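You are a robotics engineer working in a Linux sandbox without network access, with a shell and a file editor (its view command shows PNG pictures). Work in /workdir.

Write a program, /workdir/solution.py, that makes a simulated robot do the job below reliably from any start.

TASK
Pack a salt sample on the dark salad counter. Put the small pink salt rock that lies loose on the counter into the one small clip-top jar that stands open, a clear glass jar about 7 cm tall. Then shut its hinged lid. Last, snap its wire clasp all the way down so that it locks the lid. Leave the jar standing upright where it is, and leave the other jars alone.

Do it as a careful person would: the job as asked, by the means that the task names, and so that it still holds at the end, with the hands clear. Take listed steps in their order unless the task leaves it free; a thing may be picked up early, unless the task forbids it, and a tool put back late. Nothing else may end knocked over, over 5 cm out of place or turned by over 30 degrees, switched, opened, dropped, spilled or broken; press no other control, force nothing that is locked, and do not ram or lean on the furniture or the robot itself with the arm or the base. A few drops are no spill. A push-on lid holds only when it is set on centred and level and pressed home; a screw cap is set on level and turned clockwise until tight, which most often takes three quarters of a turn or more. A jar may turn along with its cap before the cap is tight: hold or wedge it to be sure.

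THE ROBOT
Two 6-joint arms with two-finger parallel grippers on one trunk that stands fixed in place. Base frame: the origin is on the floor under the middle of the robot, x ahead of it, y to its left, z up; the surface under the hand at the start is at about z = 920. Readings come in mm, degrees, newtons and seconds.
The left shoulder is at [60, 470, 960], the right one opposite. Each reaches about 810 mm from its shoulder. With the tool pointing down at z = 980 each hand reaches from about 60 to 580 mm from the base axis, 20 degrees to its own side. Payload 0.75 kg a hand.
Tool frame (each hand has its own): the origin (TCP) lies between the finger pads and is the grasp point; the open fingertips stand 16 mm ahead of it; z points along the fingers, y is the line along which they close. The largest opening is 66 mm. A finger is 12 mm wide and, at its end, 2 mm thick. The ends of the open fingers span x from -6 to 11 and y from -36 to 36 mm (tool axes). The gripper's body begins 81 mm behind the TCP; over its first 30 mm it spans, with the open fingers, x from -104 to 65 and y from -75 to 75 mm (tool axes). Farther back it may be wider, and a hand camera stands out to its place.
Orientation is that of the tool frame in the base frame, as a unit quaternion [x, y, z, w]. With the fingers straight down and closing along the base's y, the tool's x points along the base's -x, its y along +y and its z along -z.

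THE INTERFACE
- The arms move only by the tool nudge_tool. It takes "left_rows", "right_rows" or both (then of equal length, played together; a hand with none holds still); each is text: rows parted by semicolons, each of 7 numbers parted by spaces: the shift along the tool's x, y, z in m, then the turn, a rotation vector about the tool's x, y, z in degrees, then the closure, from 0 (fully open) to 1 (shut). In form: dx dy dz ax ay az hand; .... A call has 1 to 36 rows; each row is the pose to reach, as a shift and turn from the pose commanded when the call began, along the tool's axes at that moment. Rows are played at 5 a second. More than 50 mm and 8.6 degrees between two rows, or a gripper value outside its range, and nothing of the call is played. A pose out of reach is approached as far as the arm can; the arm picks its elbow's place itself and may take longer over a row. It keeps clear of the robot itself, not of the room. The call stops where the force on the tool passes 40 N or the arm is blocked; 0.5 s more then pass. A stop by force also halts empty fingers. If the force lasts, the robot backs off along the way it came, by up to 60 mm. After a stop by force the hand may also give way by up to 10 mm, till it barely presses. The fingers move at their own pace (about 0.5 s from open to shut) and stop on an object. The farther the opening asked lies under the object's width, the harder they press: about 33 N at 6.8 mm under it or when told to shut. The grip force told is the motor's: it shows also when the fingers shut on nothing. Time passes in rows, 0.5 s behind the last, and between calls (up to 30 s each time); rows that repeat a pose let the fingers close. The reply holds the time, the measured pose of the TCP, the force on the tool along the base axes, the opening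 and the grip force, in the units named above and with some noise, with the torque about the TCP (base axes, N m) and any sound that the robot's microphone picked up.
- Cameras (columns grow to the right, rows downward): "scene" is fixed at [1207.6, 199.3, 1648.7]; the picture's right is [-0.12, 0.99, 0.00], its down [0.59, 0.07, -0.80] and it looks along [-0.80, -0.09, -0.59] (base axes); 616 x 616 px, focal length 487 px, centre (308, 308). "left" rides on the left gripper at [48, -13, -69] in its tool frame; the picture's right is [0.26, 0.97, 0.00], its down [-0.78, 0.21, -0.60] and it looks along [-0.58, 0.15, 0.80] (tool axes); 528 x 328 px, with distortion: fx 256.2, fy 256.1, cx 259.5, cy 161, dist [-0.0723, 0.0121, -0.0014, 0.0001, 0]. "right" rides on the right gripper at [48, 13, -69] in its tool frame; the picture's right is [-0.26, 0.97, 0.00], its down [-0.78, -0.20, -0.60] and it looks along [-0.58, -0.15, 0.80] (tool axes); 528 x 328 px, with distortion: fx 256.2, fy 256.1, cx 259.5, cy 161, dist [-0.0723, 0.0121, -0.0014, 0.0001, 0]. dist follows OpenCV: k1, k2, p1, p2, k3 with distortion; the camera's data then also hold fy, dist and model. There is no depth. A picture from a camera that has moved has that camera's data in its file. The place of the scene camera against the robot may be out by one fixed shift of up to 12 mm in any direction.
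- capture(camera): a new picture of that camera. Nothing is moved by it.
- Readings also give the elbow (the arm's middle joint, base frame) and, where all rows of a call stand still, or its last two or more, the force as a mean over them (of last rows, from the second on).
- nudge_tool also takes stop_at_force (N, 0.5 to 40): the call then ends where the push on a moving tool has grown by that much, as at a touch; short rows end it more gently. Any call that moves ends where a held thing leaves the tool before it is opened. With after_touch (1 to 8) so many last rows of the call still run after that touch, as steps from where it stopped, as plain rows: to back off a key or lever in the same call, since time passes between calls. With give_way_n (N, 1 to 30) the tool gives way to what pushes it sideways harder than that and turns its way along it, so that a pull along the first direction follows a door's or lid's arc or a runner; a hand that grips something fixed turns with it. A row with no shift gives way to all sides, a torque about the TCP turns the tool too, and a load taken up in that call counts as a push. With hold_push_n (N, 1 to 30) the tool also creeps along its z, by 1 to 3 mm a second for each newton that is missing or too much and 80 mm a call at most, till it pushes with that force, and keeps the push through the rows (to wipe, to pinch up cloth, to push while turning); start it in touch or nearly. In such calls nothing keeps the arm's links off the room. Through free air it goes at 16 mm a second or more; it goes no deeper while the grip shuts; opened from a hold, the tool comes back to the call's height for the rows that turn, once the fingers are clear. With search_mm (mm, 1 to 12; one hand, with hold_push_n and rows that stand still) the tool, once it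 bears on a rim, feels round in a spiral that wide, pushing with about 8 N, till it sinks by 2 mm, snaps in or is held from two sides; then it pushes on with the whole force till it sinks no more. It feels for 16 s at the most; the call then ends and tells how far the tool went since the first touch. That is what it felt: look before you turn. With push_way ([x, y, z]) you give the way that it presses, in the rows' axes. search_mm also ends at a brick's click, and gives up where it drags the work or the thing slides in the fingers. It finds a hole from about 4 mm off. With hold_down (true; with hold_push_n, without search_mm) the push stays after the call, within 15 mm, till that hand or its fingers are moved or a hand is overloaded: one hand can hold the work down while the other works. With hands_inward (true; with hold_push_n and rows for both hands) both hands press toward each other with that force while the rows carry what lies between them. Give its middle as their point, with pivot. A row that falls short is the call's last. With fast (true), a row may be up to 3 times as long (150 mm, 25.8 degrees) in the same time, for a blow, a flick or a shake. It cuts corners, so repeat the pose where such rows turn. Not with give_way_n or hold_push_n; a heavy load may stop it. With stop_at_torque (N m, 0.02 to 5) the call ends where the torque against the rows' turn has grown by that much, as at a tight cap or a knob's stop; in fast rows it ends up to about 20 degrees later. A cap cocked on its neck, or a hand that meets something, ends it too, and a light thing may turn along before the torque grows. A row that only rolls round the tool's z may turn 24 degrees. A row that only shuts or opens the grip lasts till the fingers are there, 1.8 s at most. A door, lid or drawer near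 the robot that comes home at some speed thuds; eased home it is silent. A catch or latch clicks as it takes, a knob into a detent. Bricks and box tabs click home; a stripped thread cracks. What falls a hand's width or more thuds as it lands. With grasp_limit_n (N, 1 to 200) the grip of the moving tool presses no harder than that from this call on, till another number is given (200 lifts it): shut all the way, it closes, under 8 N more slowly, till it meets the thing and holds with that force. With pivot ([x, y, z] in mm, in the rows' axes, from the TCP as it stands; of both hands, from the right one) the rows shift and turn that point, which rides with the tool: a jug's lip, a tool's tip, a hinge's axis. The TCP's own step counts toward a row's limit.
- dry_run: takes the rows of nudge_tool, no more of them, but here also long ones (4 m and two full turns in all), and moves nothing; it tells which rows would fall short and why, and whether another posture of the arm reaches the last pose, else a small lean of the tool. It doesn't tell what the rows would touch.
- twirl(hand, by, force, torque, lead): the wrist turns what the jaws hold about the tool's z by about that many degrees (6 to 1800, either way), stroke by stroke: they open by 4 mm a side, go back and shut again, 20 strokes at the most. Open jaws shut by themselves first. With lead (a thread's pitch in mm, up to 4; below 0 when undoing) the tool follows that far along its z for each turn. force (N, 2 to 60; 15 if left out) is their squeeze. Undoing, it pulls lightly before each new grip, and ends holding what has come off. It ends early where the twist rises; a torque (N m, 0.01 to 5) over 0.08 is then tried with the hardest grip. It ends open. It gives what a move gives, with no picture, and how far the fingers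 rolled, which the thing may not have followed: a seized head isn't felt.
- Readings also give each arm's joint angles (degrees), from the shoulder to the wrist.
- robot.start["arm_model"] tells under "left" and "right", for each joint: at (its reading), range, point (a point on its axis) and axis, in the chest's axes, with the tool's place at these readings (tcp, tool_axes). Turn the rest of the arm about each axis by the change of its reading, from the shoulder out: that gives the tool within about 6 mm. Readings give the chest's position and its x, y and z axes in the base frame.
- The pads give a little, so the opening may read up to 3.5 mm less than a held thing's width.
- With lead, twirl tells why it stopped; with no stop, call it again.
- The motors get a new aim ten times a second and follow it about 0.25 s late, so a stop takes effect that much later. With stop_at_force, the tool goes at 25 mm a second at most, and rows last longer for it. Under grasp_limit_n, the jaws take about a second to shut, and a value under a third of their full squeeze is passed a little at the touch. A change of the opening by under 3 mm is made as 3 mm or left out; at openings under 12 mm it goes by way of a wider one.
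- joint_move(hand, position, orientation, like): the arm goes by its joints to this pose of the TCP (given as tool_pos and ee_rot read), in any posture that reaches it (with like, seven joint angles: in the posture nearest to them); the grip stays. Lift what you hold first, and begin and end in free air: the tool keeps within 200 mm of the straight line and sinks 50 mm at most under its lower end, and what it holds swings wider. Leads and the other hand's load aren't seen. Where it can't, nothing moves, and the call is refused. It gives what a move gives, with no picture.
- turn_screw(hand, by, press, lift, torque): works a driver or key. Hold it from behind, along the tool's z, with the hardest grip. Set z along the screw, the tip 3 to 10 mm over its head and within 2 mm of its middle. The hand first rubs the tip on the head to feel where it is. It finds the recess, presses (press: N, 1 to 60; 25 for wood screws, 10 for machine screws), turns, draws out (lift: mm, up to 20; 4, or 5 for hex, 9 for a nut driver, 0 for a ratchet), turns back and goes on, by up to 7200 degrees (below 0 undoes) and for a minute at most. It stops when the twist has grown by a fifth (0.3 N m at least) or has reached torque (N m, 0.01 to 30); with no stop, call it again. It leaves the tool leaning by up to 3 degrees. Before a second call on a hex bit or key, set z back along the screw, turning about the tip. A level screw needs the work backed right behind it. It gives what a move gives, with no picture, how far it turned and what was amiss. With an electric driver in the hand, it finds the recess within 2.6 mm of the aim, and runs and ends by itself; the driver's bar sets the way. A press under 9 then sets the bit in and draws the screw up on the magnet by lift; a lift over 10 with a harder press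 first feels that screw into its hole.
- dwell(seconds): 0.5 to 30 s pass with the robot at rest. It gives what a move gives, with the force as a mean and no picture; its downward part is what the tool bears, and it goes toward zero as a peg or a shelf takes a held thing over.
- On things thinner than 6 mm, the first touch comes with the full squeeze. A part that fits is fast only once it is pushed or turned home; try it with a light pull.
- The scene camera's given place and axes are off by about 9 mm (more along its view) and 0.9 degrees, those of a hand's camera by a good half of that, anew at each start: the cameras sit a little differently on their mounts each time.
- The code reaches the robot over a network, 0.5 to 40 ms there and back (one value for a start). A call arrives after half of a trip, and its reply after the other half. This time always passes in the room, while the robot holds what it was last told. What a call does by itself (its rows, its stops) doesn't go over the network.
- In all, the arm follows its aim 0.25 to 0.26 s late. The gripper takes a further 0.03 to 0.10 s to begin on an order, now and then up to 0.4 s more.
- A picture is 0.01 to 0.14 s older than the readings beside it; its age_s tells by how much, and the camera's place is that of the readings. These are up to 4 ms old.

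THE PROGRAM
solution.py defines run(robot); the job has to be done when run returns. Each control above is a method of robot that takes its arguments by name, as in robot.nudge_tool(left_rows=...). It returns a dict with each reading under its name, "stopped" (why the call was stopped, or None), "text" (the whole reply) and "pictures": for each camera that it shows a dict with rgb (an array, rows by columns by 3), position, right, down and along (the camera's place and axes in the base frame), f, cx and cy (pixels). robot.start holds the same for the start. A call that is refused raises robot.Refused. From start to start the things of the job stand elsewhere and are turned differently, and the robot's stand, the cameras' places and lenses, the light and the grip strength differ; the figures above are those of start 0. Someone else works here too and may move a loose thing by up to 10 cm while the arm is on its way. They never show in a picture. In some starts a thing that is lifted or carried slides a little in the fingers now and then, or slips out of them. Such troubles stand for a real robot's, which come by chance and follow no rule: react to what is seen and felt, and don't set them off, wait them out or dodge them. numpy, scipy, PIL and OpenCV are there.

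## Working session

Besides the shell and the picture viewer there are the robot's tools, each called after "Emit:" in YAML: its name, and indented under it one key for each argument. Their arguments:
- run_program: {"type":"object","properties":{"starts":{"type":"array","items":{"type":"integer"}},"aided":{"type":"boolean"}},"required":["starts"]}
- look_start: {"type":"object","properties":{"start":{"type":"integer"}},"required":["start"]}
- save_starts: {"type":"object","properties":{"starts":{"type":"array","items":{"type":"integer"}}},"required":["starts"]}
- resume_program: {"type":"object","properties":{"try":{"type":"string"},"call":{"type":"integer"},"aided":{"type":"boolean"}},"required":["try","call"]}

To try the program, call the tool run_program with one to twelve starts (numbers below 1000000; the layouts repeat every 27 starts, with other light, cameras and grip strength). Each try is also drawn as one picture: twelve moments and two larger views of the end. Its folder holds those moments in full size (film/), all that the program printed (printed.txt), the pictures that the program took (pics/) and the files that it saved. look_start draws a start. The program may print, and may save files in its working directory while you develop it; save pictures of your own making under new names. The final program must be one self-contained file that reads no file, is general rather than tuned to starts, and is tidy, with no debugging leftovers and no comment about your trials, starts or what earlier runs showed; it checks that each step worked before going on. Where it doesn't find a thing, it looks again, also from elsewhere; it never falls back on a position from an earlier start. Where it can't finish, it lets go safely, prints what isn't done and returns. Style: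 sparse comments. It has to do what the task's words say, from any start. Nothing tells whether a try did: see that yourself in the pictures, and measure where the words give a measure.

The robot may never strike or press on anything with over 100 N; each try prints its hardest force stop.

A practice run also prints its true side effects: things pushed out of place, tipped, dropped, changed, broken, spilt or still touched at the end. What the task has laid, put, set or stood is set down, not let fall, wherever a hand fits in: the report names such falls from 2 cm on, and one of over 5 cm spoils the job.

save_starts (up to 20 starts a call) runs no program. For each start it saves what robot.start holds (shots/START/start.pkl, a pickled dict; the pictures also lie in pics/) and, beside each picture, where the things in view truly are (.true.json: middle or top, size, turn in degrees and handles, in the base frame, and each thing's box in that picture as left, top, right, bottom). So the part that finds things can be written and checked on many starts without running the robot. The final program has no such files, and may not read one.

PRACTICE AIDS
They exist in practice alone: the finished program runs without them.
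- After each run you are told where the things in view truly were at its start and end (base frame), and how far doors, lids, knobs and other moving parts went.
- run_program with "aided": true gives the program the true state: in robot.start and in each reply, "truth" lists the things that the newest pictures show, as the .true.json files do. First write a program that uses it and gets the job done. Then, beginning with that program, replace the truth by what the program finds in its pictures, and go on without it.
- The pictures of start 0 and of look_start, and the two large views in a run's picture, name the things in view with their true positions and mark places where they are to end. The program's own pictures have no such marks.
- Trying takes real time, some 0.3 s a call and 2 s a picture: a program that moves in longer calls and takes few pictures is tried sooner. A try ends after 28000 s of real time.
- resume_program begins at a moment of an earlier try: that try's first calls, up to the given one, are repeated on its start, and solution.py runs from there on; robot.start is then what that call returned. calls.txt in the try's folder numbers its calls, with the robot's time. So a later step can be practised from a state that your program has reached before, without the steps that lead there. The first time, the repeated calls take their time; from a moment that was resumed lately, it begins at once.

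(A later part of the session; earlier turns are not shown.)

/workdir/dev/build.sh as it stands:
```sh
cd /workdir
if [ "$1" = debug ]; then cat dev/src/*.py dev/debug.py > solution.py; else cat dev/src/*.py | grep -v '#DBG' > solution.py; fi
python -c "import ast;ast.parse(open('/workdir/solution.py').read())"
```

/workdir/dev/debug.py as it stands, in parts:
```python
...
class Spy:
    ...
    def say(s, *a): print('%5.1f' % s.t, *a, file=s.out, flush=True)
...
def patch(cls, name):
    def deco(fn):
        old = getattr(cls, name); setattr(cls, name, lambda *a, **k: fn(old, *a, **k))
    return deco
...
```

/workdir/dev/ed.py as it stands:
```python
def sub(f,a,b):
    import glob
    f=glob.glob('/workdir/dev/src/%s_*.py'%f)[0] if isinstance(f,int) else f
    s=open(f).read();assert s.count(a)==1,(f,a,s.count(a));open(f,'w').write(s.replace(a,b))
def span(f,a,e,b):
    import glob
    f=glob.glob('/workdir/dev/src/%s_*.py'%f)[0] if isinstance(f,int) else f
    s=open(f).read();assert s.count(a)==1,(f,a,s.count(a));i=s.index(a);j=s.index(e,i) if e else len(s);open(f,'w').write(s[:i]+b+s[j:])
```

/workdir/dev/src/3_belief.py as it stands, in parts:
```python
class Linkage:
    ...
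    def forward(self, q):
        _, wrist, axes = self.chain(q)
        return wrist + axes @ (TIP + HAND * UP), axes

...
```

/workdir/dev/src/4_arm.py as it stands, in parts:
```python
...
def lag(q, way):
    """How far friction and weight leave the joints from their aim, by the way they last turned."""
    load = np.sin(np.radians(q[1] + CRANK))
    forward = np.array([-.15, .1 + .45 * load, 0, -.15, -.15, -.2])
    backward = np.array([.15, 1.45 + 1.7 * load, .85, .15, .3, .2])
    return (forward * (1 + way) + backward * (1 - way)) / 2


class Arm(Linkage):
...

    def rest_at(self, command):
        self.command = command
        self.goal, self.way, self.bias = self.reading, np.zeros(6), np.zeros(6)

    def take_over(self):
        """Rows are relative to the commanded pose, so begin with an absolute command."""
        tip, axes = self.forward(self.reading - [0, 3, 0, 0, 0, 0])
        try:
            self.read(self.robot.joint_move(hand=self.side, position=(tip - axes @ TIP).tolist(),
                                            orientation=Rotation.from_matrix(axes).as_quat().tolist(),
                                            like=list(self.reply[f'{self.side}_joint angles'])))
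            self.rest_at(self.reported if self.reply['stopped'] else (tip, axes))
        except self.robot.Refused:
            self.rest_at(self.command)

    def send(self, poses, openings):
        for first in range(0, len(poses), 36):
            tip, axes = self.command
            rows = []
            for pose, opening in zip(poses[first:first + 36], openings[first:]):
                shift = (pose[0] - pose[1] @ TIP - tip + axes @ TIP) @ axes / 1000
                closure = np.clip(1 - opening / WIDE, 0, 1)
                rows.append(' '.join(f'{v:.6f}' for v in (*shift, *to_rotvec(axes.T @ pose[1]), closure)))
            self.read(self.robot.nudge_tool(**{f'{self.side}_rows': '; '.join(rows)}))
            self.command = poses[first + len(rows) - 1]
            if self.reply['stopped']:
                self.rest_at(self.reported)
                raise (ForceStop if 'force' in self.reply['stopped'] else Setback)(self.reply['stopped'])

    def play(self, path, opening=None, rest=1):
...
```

```bash
cd /workdir && cat dev/src/6_job.py
```

```text
GRASP_DEPTH = 3.5
ROCK_PLAIN, ROCK_FAINT = .42, .25
HIGHEST_RELEASE = 66.
CLASP_RAISED = 15.
CLASP_SQUEEZABLE = 34.
SQUEEZES = [(11, 70), (16, 72), (20, 68)]


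def leanings(arm, place, leans, sides, roll_step=30):
    """Tool axes that lean away from the arm's shoulder or to the side of that, with their leans."""
    outward = heading(place - arm.shoulder)
    for lean, side, roll in product(leans, sides, range(-180, 180, roll_step)):
        if lean or not side:
            yield lean, pointing(outward + side, lean, side + roll)


class Job(Cell):
    """The three steps of the task."""

    def __init__(self, robot):
        super().__init__(robot)
        self.to_do = ['the salt rock is not in the jar', 'the lid is not shut', 'the clasp is not locked',
                      'the hands are not clear']
        self.taken_from = None
        self.first_yaw = None
        self.squeezes = 0

    def persist(self, step, tries):
        """Repeat a step until it reports that it is done."""
        for _ in range(tries):
            try:
                if step():
                    return
            except (Setback, self.robot.Refused) as setback:
                print(f'trying again: {setback}')
                self.back_off()
        raise Failure('it did not work in repeated tries')

    def plan_grasp(self, arm, place):
        def finish(pose):
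            fingers = np.vstack([at(backed(pose, back), finger_points(56)) for back in (0, 25, 50)])
            clear = self.room(fingers + 10 * UP)
            if fingers[:, 2].min() - self.belief.foot[2] > 3 and clear > 3:
                return max(10 - clear, 0) / 2, pose

        options = []
        for lean, axes in leanings(arm, place, (0, 8, 16, 24, 30, 36, 42, 48, 52, 56), (0, -30, 30), 15):
            if abs(axes[2, 1]) < .15:
                pose = place + axes[:, 2] * GRASP_DEPTH, axes
                options.append((lean / 15 + 8 * abs(axes[2, 1]), arm, [backed(pose, 50), pose], partial(finish, pose)))
        return self.choose(options)

    def plan_release(self, arm, width):
        """The pose at which the fingers hold the rock deepest in the jar's mouth and can still open."""
        fingers = finger_points(width + 5.5)

        def finish(axes):
            near = np.vstack([fingers[fingers[:, 2] > -40], HELD_ROCK]) @ axes.T
            entries = grid(np.arange(-6, 7, 2), np.arange(-6, 7, 2), [JAR_HEIGHT])
            tips = entries[:, None] + np.arange(-21, 24, 1.5)[:, None] * axes[:, 2]
            free = np.logical_and.accumulate(wall_distance(tips[:, :, None] + near).min(2) > .7, 1).sum(1)
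            entry = np.argmax(free - norm(entries[:, :2]) / 20)
            pose = tips[entry, max(free[entry] - 1, 0)], axes
            hand = np.vstack([at(backed(pose, back), fingers) for back in (0, 25, 50)])
            if pose[0][2] < HIGHEST_RELEASE and lid_distance(hand, self.lid).min() > 6:
                return max(pose[0][2] - 59, 0) / 2, pose

        options = []
        for lean, axes in leanings(arm, self.belief.foot, (0, 8, 16, 22, 28, 34, 40, 45), (0, -35, 35)):
            mouth = self.belief.foot + UP * JAR_HEIGHT, axes
            options.append((lean / 10 + 5 * abs(axes[2, 1]), arm, [backed(mouth, 40), backed(mouth, -15)],
                            partial(finish, rz(-self.belief.yaw) @ axes)))
        return self.choose(options)

    def choose_rock_arm(self):
        """The arm to pick the rock with, preferably one that also reaches into the jar."""
        costs = [self.plan_grasp(arm, self.belief.rock)[0] + min(self.plan_release(arm, 27)[0], 9) for arm in self.arms]
        if min(costs) == np.inf:
            raise Failure('neither hand can take the salt rock where it lies')
        return self.arms[int(np.argmin(costs))]

    def pick(self):
        arm = self.choose_rock_arm()
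        if arm is not self.arm or len(arm.sightings) < 3:
            self.look_at_jar(arm)
            if not self.look_at_rock(arm):
                raise Setback('the rock is no longer there')
        axes = None
        for _ in range(4):
            expected = self.belief.rock
            if axes is None:
                plan = self.plan_grasp(arm, expected)[2]
                if plan is None:
                    raise Setback('this hand cannot take the rock there')
                axes = plan[1]
            self.travel(arm, backed((expected, axes), 50 - GRASP_DEPTH))
            if not self.sight_rock(arm, arm.view()):
                raise Setback('the rock is not under the hand')
            moved = norm(self.belief.rock - expected)
            if moved < 8:
                break
            if moved > 15:
                axes = None
        pose = backed((self.belief.rock, axes), -GRASP_DEPTH)
        arm.grip(56, 1)
        arm.settle(pose, 1.5)
        arm.follow(arm.solve([pose] * 5), opening=22)
        if not self.still_holding(arm):
            raise Setback('the fingers missed the rock')
        arm.holding, self.taken_from = True, pose
        arm.glide(backed(pose, 50))

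    @staticmethod
    def release(arm, pose):
        """Open in the jar's mouth and close again, a little higher each time that the rock is still there."""
        held = arm.width
        for back in (0, 4, 8, 14):
            if back:
                arm.glide(backed(pose, back), 4.)
            arm.grip(held + 6.5 + back / 2, 4)
            arm.grip(held - 8, 4)
            if arm.width < held - 6:
                arm.holding = False
                break
        arm.glide(backed(pose, 55))

    def set_down(self, arm, pose):
        self.travel(arm, backed(pose, 50))
        arm.glide(raised(pose, -1), 6.)
        arm.follow(arm.solve([raised(pose, -1)] * 4), opening=54, rest=2)
        arm.holding, self.taken_from = False, None
        arm.glide(backed(pose, 50))

    def is_free(self, spot):
        """Whether some view has shown bare counter at this spot and on the way there from the rock."""
        start, spot = self.belief.rock - ROCK_RADIUS * UP, spot - ROCK_RADIUS * UP
        way = np.linspace(spot, start, 40)
        patch = spot + grid(np.arange(-30, 31, 6), np.arange(-30, 31, 6), [0])
        way, patch = (points[norm(points - start) > 45] for points in (way, patch))
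        return any((~view.is_bare(patch)).sum() < 4 and (~view.is_bare(way)).sum() < 4 for view in self.views)

    def hand_on(self, arm):
        """Set the rock down on the bare counter where the other hand can take it."""
        other, rock = self.arms[arm is self.arms[0]], self.belief.rock
        spots = rock + grid(np.arange(-240, 61, 20), np.arange(-240, 241, 20), [0])
        costs = np.maximum(norm(spots - arm.shoulder) - 20, norm(spots - other.shoulder)) + norm(spots - rock) / 3
        found = []
        for spot in spots[np.argsort(costs)[:250]]:
            if self.room(spot[None] + 60 * UP) > 50 and self.is_free(spot):
                cost = self.plan_grasp(other, spot)[0]
                if cost < np.inf:
                    own, _, pose = self.plan_grasp(arm, spot)
                    found += [(cost + own + norm(spot - rock) / 100, spot, pose)] * (pose is not None)
            if len(found) == 12:
                break
        if not found:
            raise Failure('no place on the counter is within the reach of both hands')
        _, self.free_spots['rock'], pose = min(found, key=lambda entry: entry[0])
        self.set_down(arm, pose)

    def put_in(self, arm):
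        for _ in range(4):
            plan = self.plan_release(arm, arm.width)[2]
            if plan is None:
                return False
            expected = self.belief.foot
            self.travel(arm, backed(self.from_jar(plan), 55))
            if not self.still_holding(arm):
                raise Setback('the rock slipped from the fingers')
            if not self.confirm_jar(arm):
                self.check_jar(arm)
                self.travel(arm, backed(self.from_jar(plan), 55))
            if norm(self.belief.foot - expected) < 6:
                pose = self.from_jar(plan)
                arm.settle(pose)
                self.release(arm, pose)
                return True
        raise Setback('the jar keeps turning up elsewhere')

    def rock_in_jar(self, looks):
        """How clearly the rock shows inside the jar, from as steep a view as the arm gets."""
        clearest, earlier = 0, []
        while len(earlier) < looks and clearest < ROCK_PLAIN:
            self.check_jar(self.nearest_arm(self.belief.foot) if earlier else self.arm,
                           lambda sight: 25 * (1 + sight[2]), earlier)
            clearest = max(clearest, self.fit.rock_contrast())
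            earlier.append(self.fit.view.axes)
        return clearest

    def pack_rock(self):
        if not any(arm.holding for arm in self.arms):
            if self.taken_from and self.rock_in_jar(1) > ROCK_PLAIN:
                return True
            if not self.find_rock():
                if self.rock_in_jar(3) > ROCK_FAINT:
                    return True
                raise Failure('the salt rock was not found')
            self.pick()
        arm = next(arm for arm in self.arms if arm.holding)
        self.use(arm)
        if not self.put_in(arm):
            self.hand_on(arm)
            return False
        return not arm.holding and self.rock_in_jar(2) > ROCK_PLAIN

    def plan_lid(self):
        """Shut fingers carry the lid over by its top edge, drawing back across it as it turns."""
        angles = np.r_[np.arange(self.lid, 14, -6), 12]
        fingers = finger_points(0)

        def edge(angle, axes, depth):
            depth = np.interp(angle, [40, 65, 125], [0, min(depth, 9), depth])
            return on_lid(angle, np.interp(angle, [40, 60], [58, 67]), 8) + axes[:, 2] * depth, axes

        def beside(angle, axes, depth, gap=None):
            slope = heading([-axes[0, 2], -axes[2, 2]])
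            way = ry(-min(angle, slope))[:, 2]
            tips = edge(angle, axes, depth)[0] + np.arange(36, -10, -.7)[:, None] * way
            free = lid_distance(tips[:, None] + fingers @ axes.T, angle).min(1) > (gap or .7)
            drag = 0 if gap else np.interp(angle - slope, [50, 80], [0, 3])
            return tips[max(np.logical_and.accumulate(free).sum() - 1, 0)] - way * drag, axes

        def finish(axes, depth):
            behind = beside(self.lid, axes, 1.5 * depth, 5.5)
            poses = [raised(backed(behind, 20), 20), behind] + [beside(angle, axes, depth) for angle in angles]
            if all(wall_distance(at(pose, fingers)).min() > 4 for pose in poses):
                return 0, [self.from_jar(pose) for pose in poses]

        options = []
        for arm, depth in product(self.arms, (18, 9)):
            for lean, axes in leanings(arm, self.belief.foot, (0, 10, 20, 28, 35, 42, 49, 56, 62), range(-150, 181, 30)):
                axes = rz(-self.belief.yaw) @ axes
                blunt = np.degrees(np.arcsin(-axes[0, 2])) + 27 * abs(axes[0, 1]) + 15 * abs(axes[0, 0]) - 4 * axes[0, 0]
                cost = max(blunt - 10, 0) ** 2 / 300 + (lean / 30) ** 2 + 3 * axes[1, 2] ** 2 + 2 * (arm is not self.arm)
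                poses = [edge(self.lid, axes, 1.5 * depth), edge(80, axes, depth), edge(45, axes, depth), edge(12, axes, depth)]
                options.append((cost + 2 * (depth < 18), arm, [self.from_jar(raised(p, 8)) for p in poses],
                                partial(self.reachable, arm, partial(finish, axes, depth))))
        return self.choose(options)

    @staticmethod
    def reachable(arm, finish):
        result = finish()
        if result and all(strain(arm.inverse(*pose)) < np.inf for pose in result[1]):
            return result

    def from_the_side(self, sight):
        """The cost of a line of sight for judging the clasp's angle."""
        local = sight @ rz(self.belief.yaw)
        return 8 * max(.6 - abs(local[1]), 0) + 8 * max(local[0] + .05, 0)

    def shut_lid(self):
        _, arm, poses = self.plan_lid()
        if arm is None:
            raise Failure('neither hand reaches behind the lid')
        if not self.ready(arm):
            return self.lid == 0
        arm.grip(0, 1)
        self.travel(arm, poses[0])
        arm.settle(poses[1], 2.5)
        arm.glide(poses[2], 5.)
        arm.follow(arm.solve(poses[3:]))
        self.lid = 0
        arm.follow([arm.goal + arm.offsets - [0, lift, 0, 0, 0, 0] for lift in (1, 2, 3.5)])
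        self.check_jar(arm, self.from_the_side)
        return self.lid == 0

    def plan_stroke(self, clasp, turn, arms):
        """Pinch the clasp by its sides and swing it up about its pivot as far as the arm can follow."""
        def finish(poses, end):
            hands = [at(pose, finger_points(width)) for pose in poses for width in (CLASP_WIDTH, 44)]
            hand = np.vstack(hands)
            gap = min(wall_distance(hand).min(), lid_distance(hand, 0).min())
            if gap > 2:
                return max(5 - gap, 0) / 2, (poses, end)

        options = []
        for arm, lean, skew, roll in product(arms, range(-10, 66, 5), (0, -8, 8, -15, 15), (0, 180)):
            first = ry(clasp) @ rz(skew) @ ry(-clasp) @ pointing(180, lean, roll)
            along = np.interp(lean, [10, 40], [24, 20])
            poses = []
            for swing in np.linspace(0, clasp - CLASP_RAISED, int((clasp - CLASP_RAISED) / 6) + 2):
                axes = ry(-swing) @ first
                poses.append((on_clasp(clasp - swing, along, 3) + axes[:, 2] * (8 + abs(skew) / 6), axes))
                if lean - swing < -22 or strain(arm.inverse(*self.from_jar(poses[-1], turn))) == np.inf:
                    break
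                if swing > 11:
                    whole = [backed(poses[0], 16), *poses, backed(poses[-1], 16)]
                    more = np.ceil(max(clasp - swing - CLASP_SQUEEZABLE + 6, 0) / swing)
                    cost = 1.5 * more + (clasp - swing) / 20 + (skew / 9) ** 2 + 2 * (arm is not self.arm)
                    checked = [self.from_jar(pose, turn) for pose in whole[:1] + whole[1:-2:3] + whole[-2:]]
                    options.append((cost, arm, checked, partial(finish, whole, clasp - swing)))
        return self.choose(options)

    def plan_squeeze(self, clasp, turn, contact=70.):
        """One fingertip stands on the lid while the other closes on the clasp at about the contact height."""
        fingers = finger_points(WIDE - 2)

        def finish(axes, across, stand):
            for x in np.arange(stand, 17, 1.5):
                point = np.array([x, 0, LID_TOP + 4.7 * abs(axes[2, 0])])
                pose = point + across * (WIDE - 2) / 2, axes
                hand = np.vstack([at(backed(pose, back), fingers) for back in (0, 6, 12)])
                height = LID_TOP + (44 - x) * across[2] / across[0]
                if clasp_distance(hand, clasp).min() > 5 and height < 75:
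                    return ((height - contact) / 3) ** 2 + max(x - 4, 0) / 5, (point, across, axes)

        options = []
        for arm, tilt, side, roll in product(self.arms, range(10, 37, 3), range(-56, 57, 8), (-90, 90)):
            axes, across = pointing(180, tilt) @ rx(side) @ rz(roll), ry(tilt)[:, 0]
            stand = np.clip(44 - (LID_TOP - contact) / np.tan(np.radians(tilt)), -8, 12)
            poses = [(np.array([stand, 0, LID_TOP]) + across * half, axes) for half in (34, 14)]
            poses = [self.from_jar(pose, turn) for pose in [backed(poses[0], 16), *poses]]
            options.append(((side / 30) ** 2 + 2 * (arm is not self.arm), arm, poses, partial(finish, axes, across, stand)))
        return self.choose(options)

    def choose_turn(self):
        """How far to let the jar turn on the spot, for a clasp that cannot be worked as it stands."""
        best = np.inf, None
        used = wrap(self.belief.yaw - self.first_yaw)
        for turn in (0, -7, 7, -14, 14, -20, 20, -25, 25):
            cost = abs(turn) / 4 + (2 + 20 * (abs(used + turn) > 22)) * bool(turn)
            if cost + 5 < best[0] and (not turn or abs(used + turn) < 27):
                cost += self.plan_stroke(self.clasp, turn, self.arms)[0]
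                if cost < best[0] and self.plan_stroke(45, turn, self.arms)[1]:
                    best = min(best, (cost + self.plan_squeeze(28, turn)[0], turn), key=lambda entry: entry[0])
        if best[1] is None:
            raise Failure('neither hand can work the clasp where the jar stands')
        return best[1]

    def raise_clasp(self):
        turn = self.choose_turn()
        _, arm, (poses, end) = self.plan_stroke(self.clasp, turn, self.arms)
        if not self.ready(arm, self.from_the_side):
            return False
        beside = rz(-turn) @ on_clasp(self.clasp, CLASP_LENGTH, 3)
        offset = np.array([0, beside[1] - np.clip(beside[1], -16, 16), 0])
        entry = self.from_jar((poses[0][0] + offset, poses[0][1]), turn)
        poses = [self.from_jar(pose, turn) for pose in poses]
        arm.grip(WIDE if turn else 44, 1)
        self.approach(arm, entry)
        arm.glide(backed(entry, -16), 8.)
        arm.settle(poses[1])
        arm.follow(arm.solve([poses[1]] * (10 if turn else 5)), opening=CLASP_WIDTH - 5.5, rest=2)
        if abs(arm.width - CLASP_WIDTH + .5) > 3:
            raise Setback('the fingers missed the clasp')
        arm.follow(arm.solve([raised(pose, -1) for pose in poses[2:-1]]))
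        self.clasp = end
        self.belief.mean[self.belief.JAR[3]] += turn
        arm.grip(44)
        arm.glide(poses[-1])
        self.withdraw(arm)
        return True

    def approach(self, arm, pose):
        """Come down on a pose close to the jar from a little above it."""
        q = arm.solve([pose])[0]
        self.travel(arm, arm.forward(q - [0, 4, 0, 0, 0, 0]))
        arm.follow([q - [0, lift, 0, 0, 0, 0] for lift in (3, 2, 1, .3, 0)])

    @staticmethod
    def withdraw(arm):
        arm.follow([arm.goal + arm.offsets - [0, lift, 0, 0, 0, 0] for lift in (1, 2.5, 4)])

    def squeeze(self, press, contact):
        """Snap the raised clasp home while one finger holds the lid down."""
        _, arm, plan = self.plan_squeeze(self.clasp, 0, contact)
        if arm is None:
            raise Failure('neither hand can squeeze the clasp where the jar stands')
        if not self.ready(arm, self.from_the_side):
            return False
        point, axes = self.from_jar((plan[0], plan[2]))
        across = rz(self.belief.yaw) @ plan[1]
        home = (44 - plan[0][0]) / plan[1][0]

        def pose(opening):
            return point + across * max(opening / 2, home - 2 - opening / 2), axes

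        def pressing(openings, forces):
            return [arm.yielding(pose(w), point, -UP * f) for w, f in np.broadcast(openings, forces)]

        wide, borne = WIDE - 2, 5
        arm.clicked = False
        arm.grip(wide, 1)
        self.approach(arm, backed(pose(wide), 16))
        arm.settle(backed(pose(wide), 4))
        arm.follow(arm.solve([backed(pose(wide), 2)]) + pressing(wide, [0, 2, borne]), rest=0)
        self.squeezes += 1
        arm.play(pressing(np.linspace(wide, home + 4, 9)[1:], borne), opening=home + 4, rest=0)
        self.clasp = 3
        for _ in range(6):
            if arm.clicked or arm.width < max(home - 16, 22):
                break
            try:
                arm.play(pressing(arm.width, np.linspace(borne, press, 4)[1:]), rest=0)
                arm.play(pressing(arm.width - np.array([2, 4]), press), opening=arm.width - 8, rest=2)
                borne, press = press, min(press + 3, 22)
            except ForceStop:
                borne, press = 0, press - 2
        arm.opening, free = arm.width, min(max(arm.width, home) + 12, WIDE)
        arm.play(pressing(np.linspace(arm.width, free, 4), borne * np.array([1, .8, .5, .2])), opening=free)
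        arm.glide(backed(pose(free), 16), 5.)
        self.withdraw(arm)
        return True

    def lock_clasp(self):
        """Done once the clasp is seen home after a click, or after every squeeze has left it there."""
        if self.lid:
            self.shut_lid()
            return False
        try:
            if self.clasp > CLASP_SQUEEZABLE:
                worked = self.raise_clasp()
            else:
                worked = self.squeeze(*SQUEEZES[min(self.squeezes, len(SQUEEZES) - 1)])
            if not worked:
                return False
        except Setback as setback:
            print(f'trying again: {setback}')
            self.back_off()
        clicked = self.arm.clicked
        self.check_jar(self.arm, self.from_the_side)
        return self.lid == 0 and (self.clasp < 4 if clicked else self.clasp < 1.5 and self.squeezes >= len(SQUEEZES))

    def work(self):
        for arm in self.arms:
            arm.take_over()
        self.persist(lambda: self.find_jar() or True, 3)
        self.persist(self.pack_rock, 10)
        self.to_do.pop(0)
        self.free_spots.pop('rock', None)
        self.first_yaw = self.belief.yaw
        self.persist(self.shut_lid, 6)
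        self.to_do.pop(0)
        self.persist(self.lock_clasp, 16)
        self.to_do.pop(0)
        self.persist(lambda: self.park(self.arm) or True, 3)

    def give_up(self):
        """Put a held rock back where it lay and get the hand clear."""
        arm = self.arm
        self.back_off()
        try:
            if arm and arm.holding:
                self.set_down(arm, self.taken_from)
            if arm:
                self.park(arm)
        except (Setback, self.robot.Refused) as setback:
            print(f'while letting go: {setback}')


def run(robot):
    job = Job(robot)
    try:
        job.work()
    except Failure as failure:
        job.give_up()
        print(f'Not finished, {failure}: ' + ', '.join(job.to_do) + '.')
```

```bash
cd /workdir && cat dev/debug.py dev/tr.sh && sh dev/build.sh debug && cat runs/028_start38/printed.txt | head -40; sh dev/tr.sh 028_start38 100 236 | cut -c1-230 | head -80
```

```text
# ---- debug harness (dev only)
import pickle, sys, time
np.set_printoptions(precision=1, suppress=True, linewidth=220)
CHEAT = False
class Spy:
    def __init__(s, robot):
        s.r, s.start, s.Refused, s.T, s.t = robot, robot.start, robot.Refused, {}, 0
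        s.out = open('trace.txt', 'w'); s.views = []; s.rows = []; s.note(robot.start)
    def note(s, r):
        t = r.get('truth'); t = t.get('things', t) if isinstance(t, dict) else t
        s.fresh = [x['name'] for x in t or []]
        s.T.update({x['name']: x for x in t or []}); s.t = r.get('t', s.t)
    def say(s, *a): print('%5.1f' % s.t, *a, file=s.out, flush=True)
    def state(s):
        j = s.T.get('clip-top jar')
        if not j: return ''
        k = s.T.get('small pink salt rock', {})
        return '| jar%s %d %d %d y%d t%d lid %.0f cl %.1f rock%s %s' % ('' if 'clip-top jar' in s.fresh else '?', *j['centre'], wrap(j['yaw'] - 90), j['tilt'], s.T['clip-top jar lid']['now'], s.T.get('clip-top jar clasp', {}).get('now', -1), '' if 'small pink salt rock' in s.fresh else '?', ' '.join('%d' % v for v in k.get('centre', [])))
    def __getattr__(s, name):
        def call(**k):
            r = getattr(s.r, name)(**k); s.note(r); return r
        return call
def who():
    f = sys._getframe(2); o = []
    while f:
        if f.f_code.co_name not in ('send', 'follow', 'play', 'run', '<module>', 'persist', 'work', '<lambda>') and 'solution' in f.f_code.co_filename: o.append(f.f_code.co_name)
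        f = f.f_back
    return '/'.join(o[:2][::-1])
def patch(cls, name):
    def deco(fn):
        old = getattr(cls, name); setattr(cls, name, lambda *a, **k: fn(old, *a, **k))
    return deco
@patch(Arm, 'send')
def send(old, a, poses, openings):
    try: old(a, poses, openings)
    finally:
        r = a.reply; F = np.array(r[a.side + '_ft_force'])
        a.robot.rows.append((a.side, a.reading, a.inverse(*a.command), a.way, F, r[a.side + '_ft_torque'], who(), a.joints, a.width))
        a.robot.say(a.side[0], who(), len(poses), 'err', (a.reported[0] - a.forward(a.goal)[0]).round(), 'tip', ((a.pose[0] - a.belief.foot) @ rz(a.belief.yaw)).round(), 'lean %.0f' % lean_of(a.pose[1]), 'F', F.round(), 'w', a.width, 'g', r[a.side + '_gripper_force'], a.robot.state(), *[l for l in r['text'].split('\n') if 'heard' in l], 'STOP ' + r['stopped'][8:60] if r['stopped'] else '')
def keep(job, arm, view, kind):
    pic = dict(arm.pictures[0]); pic['rgb'] = view.rgb.astype(np.uint8)
    job.robot.views.append(dict(kind=kind, pic=pic, place=view.place, axes=view.axes, clear=view.clear, foot=job.belief.foot, yaw=job.belief.yaw, rock=job.belief.rock, lid=job.lid, clasp=job.clasp, n=len(arm.sightings), T=dict(job.robot.T), t=job.robot.t, holding=arm.holding, side=arm.side))
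@patch(Cell, 'sight_jar')
def sj(old, job, arm, view):
    keep(job, arm, view, 'jar'); b = job.belief; T = job.robot.T
    now = np.r_[T['clip-top jar']['centre'], T['clip-top jar']['yaw']] if T else None
    if CHEAT and T and T['clip-top jar lid']['now'] < 10:
        b.mean[b.JAR] += wrap(now - job.was); job.was = now; job.lid = 0; job.clasp = T['clip-top jar clasp']['now']
        if len(arm.sightings) >= 3: job.robot.say('CHEAT', job.robot.state()); return True
    job.was = now
    ok = old(job, arm, view)
    job.robot.views[-1].update(ok=ok, foot2=b.foot, yaw2=b.yaw, cam2=arm.camera(arm.joints))
    job.robot.say('SEE jar', ok, *(['%.2f' % job.fit.score, b.last[0], '%.1f' % b.last[1], b.foot, 'yaw %.1f lid %.0f cl %.1f' % (wrap(b.yaw), job.lid, job.clasp)] if ok else []), job.robot.state()); return ok
@patch(Cell, 'confirm_jar')
def cj(old, job, arm):
    ok = old(job, arm); keep(job, arm, job.probe.view, 'confirm'); b = job.belief
    job.robot.say('SEE confirm', ok, '%.2f share %.2f' % (job.probe.score, job.probe.share), b.last[0], '%.1f' % b.last[1]); return ok
@patch(Cell, 'sight_rock')
def sr(old, job, arm, view):
    keep(job, arm, view, 'rock'); ok = old(job, arm, view); b = job.belief
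    job.robot.say('SEE rock', ok, ['%.2f' % m for m, p in find_rocks(view, b.foot[2])], b.last[0], b.rock, 'h %.1f' % b.mean[18], job.robot.state()); return ok
@patch(Cell, 'choose')
def ch(old, job, options):
    t = time.process_time(); r = old(job, options)
    if 'look' not in who() and 'choose_' not in who() and 'hand_on' not in who(): job.robot.say('PLAN', who(), '%.1f' % r[0], r[1] and r[1].side, '%.1fs' % (time.process_time() - t))
    return r
plain_run = run
def run(robot):
    spy = Spy(robot)
    try: plain_run(spy)
    finally: pickle.dump((spy.views, spy.rows, spy.T), open('log.pkl', 'wb'))
# compact trace: tr.sh RUN [from_time] [to_time]
awk -v a=${2:-0} -v b=${3:-9999} '$1+0>=a && $1+0<=b' /workdir/runs/$1/trace.txt | sed -E 's/\. / /g; s/\.\]/]/g; s/ +/ /g; s/\[ /[/g; s/ rock\?? [-0-9]+ [-0-9]+ [0-9]+//; s/ lean / l/; s/ err / e/; s/ tip / /; s/ jar / /; s/-0([] ])/0\1/g' | cut -c1-170
trying again: the fingers missed the clasp
trying again: a pose is out of reach
Not finished, neither hand can work the clasp where the jar stands: the clasp is not locked, the hands are not clear.
106.2 l park/travel 26 e[1 0 0] [-220 464 297] l12 F [9 -3 11] w 65.9 g 0.2 | 460 -54 946 y-6 t0 lid 125 cl 100.0 
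112.3 r look/travel 23 e[0 1 2] [-24 -26 145] l30 F [-12 -18 -8] w 65.9 g 0.1 | 460 -54 946 y-6 t0 lid 125 cl 100.0 
112.3 SEE True 0.63 [0.6 -0.2 0.2 -0.1 0.1 -0.2] 0.2 [457.8 -50.8 913.5] yaw -5.0 lid 125 cl 100.0 | jar 460 -54 946 y-6 t0 lid 125 cl 100.0
112.3 PLAN shut_lid/plan_lid 1.0 right 0.3s
123.2 r shut_lid/grip 1 e[0 2 1] [-25 -24 144] l30 F [-13 -20 -10] w 0.0 g 25.7 | 460 -54 946 y-6 t0 lid 125 cl 100.0 
125.5 r shut_lid/travel 9 e[-1 1 0] [-102 2 133] l20 F [-2 -4 1] w 0.0 g 25.7 | 460 -54 946 y-6 t0 lid 125 cl 100.0 
126.9 r settle/glide 4 e[-1 2 2] [-101 6 114] l20 F [2 4 7] w 0.0 g 25.9 | 460 -54 946 y-6 t0 lid 125 cl 100.0 
128.4 r settle/glide 5 e[0 0 0] [-97 7 94] l20 F [2 4 7] w 0.0 g 26.1 | 460 -54 946 y-6 t0 lid 125 cl 100.0 
129.8 r shut_lid/glide 4 e[0 -2 -3] [-90 3 101] l20 F [-12 -16 -9] w 0.0 g 25.9 | 460 -54 946 y-6 t0 lid 122 cl 100.0 
134.3 r shut_lid 20 e[1 -2 0] [20 -2 97] l20 F [4 5 9] w 0.0 g 26.4 | 460 -54 946 y-6 t0 lid 0 cl 100.0 heard: thud 
135.7 r shut_lid 4 e[1 -3 -5] [17 -6 128] l23 F [13 12 1] w 0.0 g 25.4 | 460 -54 946 y-6 t0 lid 0 cl 100.0 
137.0 r look/grip 2 e[0 -3 -4] [16 -6 128] l23 F [-4 -4 -11] w 65.8 g 0.1 | 460 -54 946 y-6 t0 lid 0 cl 100.0 
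139.8 r look/travel 11 e[0 -1 2] [49 -48 105] l30 F [2 0 6] w 65.8 g 0.1 | 460 -54 946 y-6 t0 lid 0 cl 100.0 
139.8 SEE True 0.61 [0 0.7 -0.2 0.1 -0.3 0 ] 0.4 [457.7 -50.3 913.4] yaw -5.0 lid 0 cl 100.0 | jar 460 -54 946 y-6 t0 lid 0 cl 100.0
139.8 PLAN raise_clasp/plan_stroke 13.5 right 0.0s
142.0 r raise_clasp/grip 1 e[0 -1 2] [49 -49 105] l30 F [4 1 5] w 65.8 g 0.1 | 460 -54 946 y-6 t0 lid 0 cl 100.0 
148.6 r approach/travel 30 e[0 0 1] [58 -15 87] l19 F [2 2 4] w 65.8 g 0.1 | 460 -54 946 y-6 t0 lid 0 cl 100.0 
150.4 r raise_clasp/approach 6 e[1 1 3] [60 -14 47] l16 F [-14 -10 -4] w 65.8 g 0.1 | 460 -54 946 y-6 t0 lid 0 cl 100.0 
151.5 r raise_clasp/glide 3 e[1 0 4] [61 -11 32] l16 F [6 5 8] w 65.8 g 0.1 | 460 -54 946 y-6 t0 lid 0 cl 100.0 
152.6 r settle/glide 2 e[0 0 0] [59 -15 27] l15 F [-20 -17 -7] w 65.8 g 0.1 | 460 -54 946 y-6 t0 lid 0 cl 100.0 STOP in row 2 (right hand): the force on the tool passed 
153.7 r settle/glide 3 e[0 1 6] [57 -14 35] l16 F [2 2 -7] w 65.8 g 0.1 | 460 -54 946 y-6 t0 lid 0 cl 100.0 
155.0 r settle/glide 2 e[0 0 0] [58 -16 36] l17 F [20 13 7] w 65.8 g 0.0 | 460 -54 946 y-6 t0 lid 0 cl 100.0 STOP in row 2 (right hand): the force on the tool passed 
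156.1 r settle/glide 3 e[1 1 7] [57 -17 36] l16 F [7 4 2] w 65.8 g 0.0 | 460 -54 946 y-6 t0 lid 0 cl 100.0 
157.1 r raise_clasp/settle 2 e[-1 -1 6] [56 -19 34] l15 F [-10 -8 -5] w 65.8 g 0.0 | 460 -54 946 y-6 t0 lid 0 cl 100.0 
160.2 r lock_clasp/raise_clasp 12 e[0 0 9] [57 -17 38] l15 F [19 14 8] w 15.0 g 0.6 | 460 -54 947 y-9 t1 lid 0 cl 100.0 
161.5 r back_off/grip 3 e[-1 -1 10] [56 -19 39] l15 F [-15 -13 -6] w 25.0 g 0.0 | 459 -54 946 y-7 t0 lid 0 cl 100.0 
163.3 r lock_clasp/back_off 6 e[-1 -2 16] [54 -30 103] l15 F [-9 -6 -2] w 25.0 g 0.0 | 459 -54 946 y-7 t0 lid 0 cl 100.0 
164.6 r back_off/grip 3 e[1 -2 10] [55 -29 98] l15 F [6 4 3] w 65.8 g 0.1 | 459 -54 946 y-7 t0 lid 0 cl 100.0 
169.0 r look/travel 30 e[0 0 0] [56 -38 99] l21 F [-17 -11 -9] w 65.8 g 0.1 | 459 -54 946 y-7 t0 lid 0 cl 100.0 STOP in row 15 (right hand): the force on the tool passed
171.3 r look/travel 34 e[0 0 0] [55 -37 117] l24 F [-4 -3 -2] w 65.8 g 0.1 | 459 -54 946 y-7 t0 lid 0 cl 100.0 STOP in row 9 (right hand): the force on the tool passed 
183.2 r look/travel 54 e[0 0 13] [49 -48 117] l31 F [7 5 -2] w 65.8 g 0.0 | 459 -54 946 y-7 t0 lid 0 cl 100.0 
183.2 SEE True 0.60 [-0.8 0.1 -0.4 0 -0.4 -0.7] 0.5 [456.9 -50.4 913.4] yaw -5.7 lid 0 cl 100.0 | jar 459 -54 946 y-7 t0 lid 0 cl 100.0
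183.2 PLAN raise_clasp/plan_stroke 13.0 right 0.0s
185.9 r raise_clasp/grip 1 e[0 0 13] [50 -47 117] l31 F [6 4 -2] w 65.8 g 0.1 | 459 -54 946 y-7 t0 lid 0 cl 100.0 
187.0 r back_off/grip 3 e[0 0 13] [50 -47 117] l31 F [6 4 -3] w 65.8 g 0.1 | 459 -54 946 y-7 t0 lid 0 cl 100.0 
188.2 r back_off/grip 3 e[0 0 13] [50 -47 117] l31 F [7 4 -3] w 65.8 g 0.1 | 459 -54 946 y-7 t0 lid 0 cl 100.0 
190.5 r look/travel 5 e[1 -1 1] [51 -48 104] l30 F [-1 -1 3] w 65.8 g 0.0 | 459 -54 946 y-7 t0 lid 0 cl 100.0 
190.5 SEE True 0.61 [-0.6 0 0.3 0 -0.3 -0.1] 0.5 [456.2 -50.3 913.3] yaw -5.7 lid 0 cl 100.0 | jar 459 -54 946 y-7 t0 lid 0 cl 100.0
190.5 PLAN raise_clasp/plan_stroke 12.9 right 0.0s
193.2 r raise_clasp/grip 1 e[1 -1 1] [52 -48 104] l30 F [-1 -1 4] w 65.8 g 0.0 | 459 -54 946 y-7 t0 lid 0 cl 100.0 
199.8 r approach/travel 30 e[-1 0 0] [58 -16 86] l20 F [-9 -6 -2] w 65.8 g 0.1 | 459 -54 946 y-7 t0 lid 0 cl 100.0 
201.6 r raise_clasp/approach 6 e[-1 1 1] [59 -15 44] l18 F [-10 -7 -1] w 65.8 g 0.1 | 459 -54 946 y-7 t0 lid 0 cl 100.0 
202.7 r raise_clasp/glide 3 e[1 -1 0] [60 -12 29] l18 F [30 22 5] w 65.8 g 0.1 | 459 -54 946 y-7 t0 lid 0 cl 100.0 
204.0 r settle/glide 2 e[0 0 0] [58 -16 27] l18 F [20 14 6] w 65.8 g 0.1 | 459 -54 946 y-7 t0 lid 0 cl 100.0 STOP in row 2 (right hand): the force on the tool passed 
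205.2 r settle/glide 3 e[1 0 5] [59 -15 34] l18 F [-15 -10 -9] w 65.8 g 0.2 | 459 -54 946 y-7 t0 lid 0 cl 100.0 
206.2 r settle/glide 2 e[0 0 0] [56 -16 43] l19 F [-15 -9 -5] w 65.8 g 0.0 | 459 -54 946 y-7 t0 lid 0 cl 100.0 STOP in row 2 (right hand): the force on the tool passed 
207.3 r settle/glide 3 e[2 1 12] [57 -16 41] l19 F [8 5 8] w 65.8 g 0.1 | 459 -54 946 y-7 t0 lid 0 cl 100.0 
208.3 r raise_clasp/settle 2 e[-1 -2 6] [55 -20 35] l15 F [-4 -3 0] w 65.8 g 0.0 | 459 -54 946 y-7 t0 lid 0 cl 100.0 
209.2 r raise_clasp/settle 2 e[0 -2 6] [56 -19 34] l14 F [-17 -12 -3] w 65.8 g 0.1 | 459 -54 946 y-7 t0 lid 0 cl 100.0 
212.6 r lock_clasp/raise_clasp 12 e[-1 -1 2] [56 -19 31] l14 F [-21 -16 -1] w 19.7 g 29.8 | 454 -56 947 y-24 t1 lid 0 cl 100.0 
214.3 r lock_clasp/raise_clasp 6 e[1 3 14] [62 -16 54] l27 F [24 24 3] w 19.7 g 30.2 | 458 -54 951 y-22 t10 lid 0 cl 83.4 
215.7 r raise_clasp/grip 3 e[2 3 15] [64 6 55] l27 F [17 16 0] w 43.7 g 0.1 | 465 -57 946 y-21 t0 lid 0 cl 83.6 
216.8 r raise_clasp/glide 3 e[1 1 19] [60 0 74] l28 F [13 13 0] w 43.7 g 0.0 | 465 -57 946 y-21 t0 lid 0 cl 83.6 
218.2 r raise_clasp/withdraw 4 e[1 1 18] [59 -2 115] l31 F [19 20 6] w 43.7 g 0.1 | 465 -57 946 y-21 t0 lid 0 cl 83.6 
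219.3 r look/grip 2 e[0 1 18] [58 -2 115] l31 F [13 13 1] w 65.8 g 0.0 | 465 -57 946 y-21 t0 lid 0 cl 83.6 
223.6 r look/travel 18 e[0 -1 13] [27 -69 155] l16 F [11 9 2] w 65.8 g 0.0 | 465 -57 946 y-21 t0 lid 0 cl 83.6 
223.6 SEE True 0.55 [5 -2.8 -0.1 -0.2 -0.5 3.5] 1.2 [461.2 -53 913.3] yaw -22.3 lid 0 cl 78.0 | jar 465 -57 946 y-21 t0 lid 0 cl 83.6
223.6 PLAN raise_clasp/plan_stroke 9.8 right 0.0s
226.0 r raise_clasp/grip 1 e[0 -1 13] [17 -70 155] l16 F [10 8 1] w 65.8 g 0.1 | 465 -57 946 y-21 t0 lid 0 cl 83.6 
230.2 r approach/travel 18 e[0 0 14] [60 -11 109] l20 F [-16 -12 -5] w 65.8 g 0.1 | 465 -57 946 y-21 t0 lid 0 cl 83.6 
231.9 r raise_clasp/approach 6 e[3 2 17] [63 -6 70] l17 F [-2 -2 4] w 65.8 g 0.0 | 465 -57 946 y-21 t0 lid 0 cl 83.6 
233.1 r raise_clasp/glide 3 e[1 1 10] [61 -4 48] l16 F [-18 -14 -5] w 65.8 g 0.1 | 465 -57 946 y-21 t0 lid 0 cl 83.6 
234.0 r settle/glide 2 e[0 1 9] [61 -4 47] l16 F [-23 -18 -8] w 65.8 g 0.0 | 465 -57 946 y-21 t0 lid 0 cl 83.6 
234.9 r settle/glide 2 e[1 1 7] [62 -3 45] l16 F [6 4 7] w 65.8 g 0.0 | 465 -57 946 y-21 t0 lid 0 cl 83.6 
235.9 r raise_clasp/settle 2 e[-1 -3 4] [61 -8 42] l14 F [-7 -6 -1] w 65.8 g 0.1 | 465 -57 946 y-21 t0 lid 0 cl 83.6 
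```

```bash
cd /workdir
PYTHONPATH=dev python - <<'E'
from ed import *
sub(4,'''        """Rows are relative to the commanded pose, so begin with an absolute command."""
        tip, axes = self.forward(self.reading - [0, 3, 0, 0, 0, 0])
''','''        """Rows are relative to the commanded pose, which is unknown at the start and after a stop: set it anew."""
        tip, axes = self.forward(self.reading - lag(self.reading, 0))
''')
sub(4,'''            self.rest_at(self.reported if self.reply['stopped'] else (tip, axes))
        except self.robot.Refused:
            self.rest_at(self.command)
''','''        except self.robot.Refused as refusal:
            print(f'going on from an estimated pose: {refusal}')
        self.command = tip, axes
        self.goal, self.way, self.bias = self.reading, np.zeros(6), np.zeros(6)
''')
sub(4,'''    def rest_at(self, command):
        self.command = command
        self.goal, self.way, self.bias = self.reading, np.zeros(6), np.zeros(6)

''','')
sub(4,'''            if self.reply['stopped']:
                self.rest_at(self.reported)
                raise (ForceStop if 'force' in self.reply['stopped'] else Setback)(self.reply['stopped'])
''','''            stopped = self.reply['stopped']
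            if stopped:
                self.take_over()
                raise (ForceStop if 'force' in stopped else Setback)(stopped)
''')
E
grep -n rest_at dev/src/*.py; cat >> dev/debug.py <<'E'
@patch(Arm, 'take_over')
def to(old, a):
    old(a)
    if a.reply['stopped']: a.robot.say('TAKEOVER STOP', a.reply['stopped'])
E
sh dev/build.sh debug
```

```text
(no output)
```

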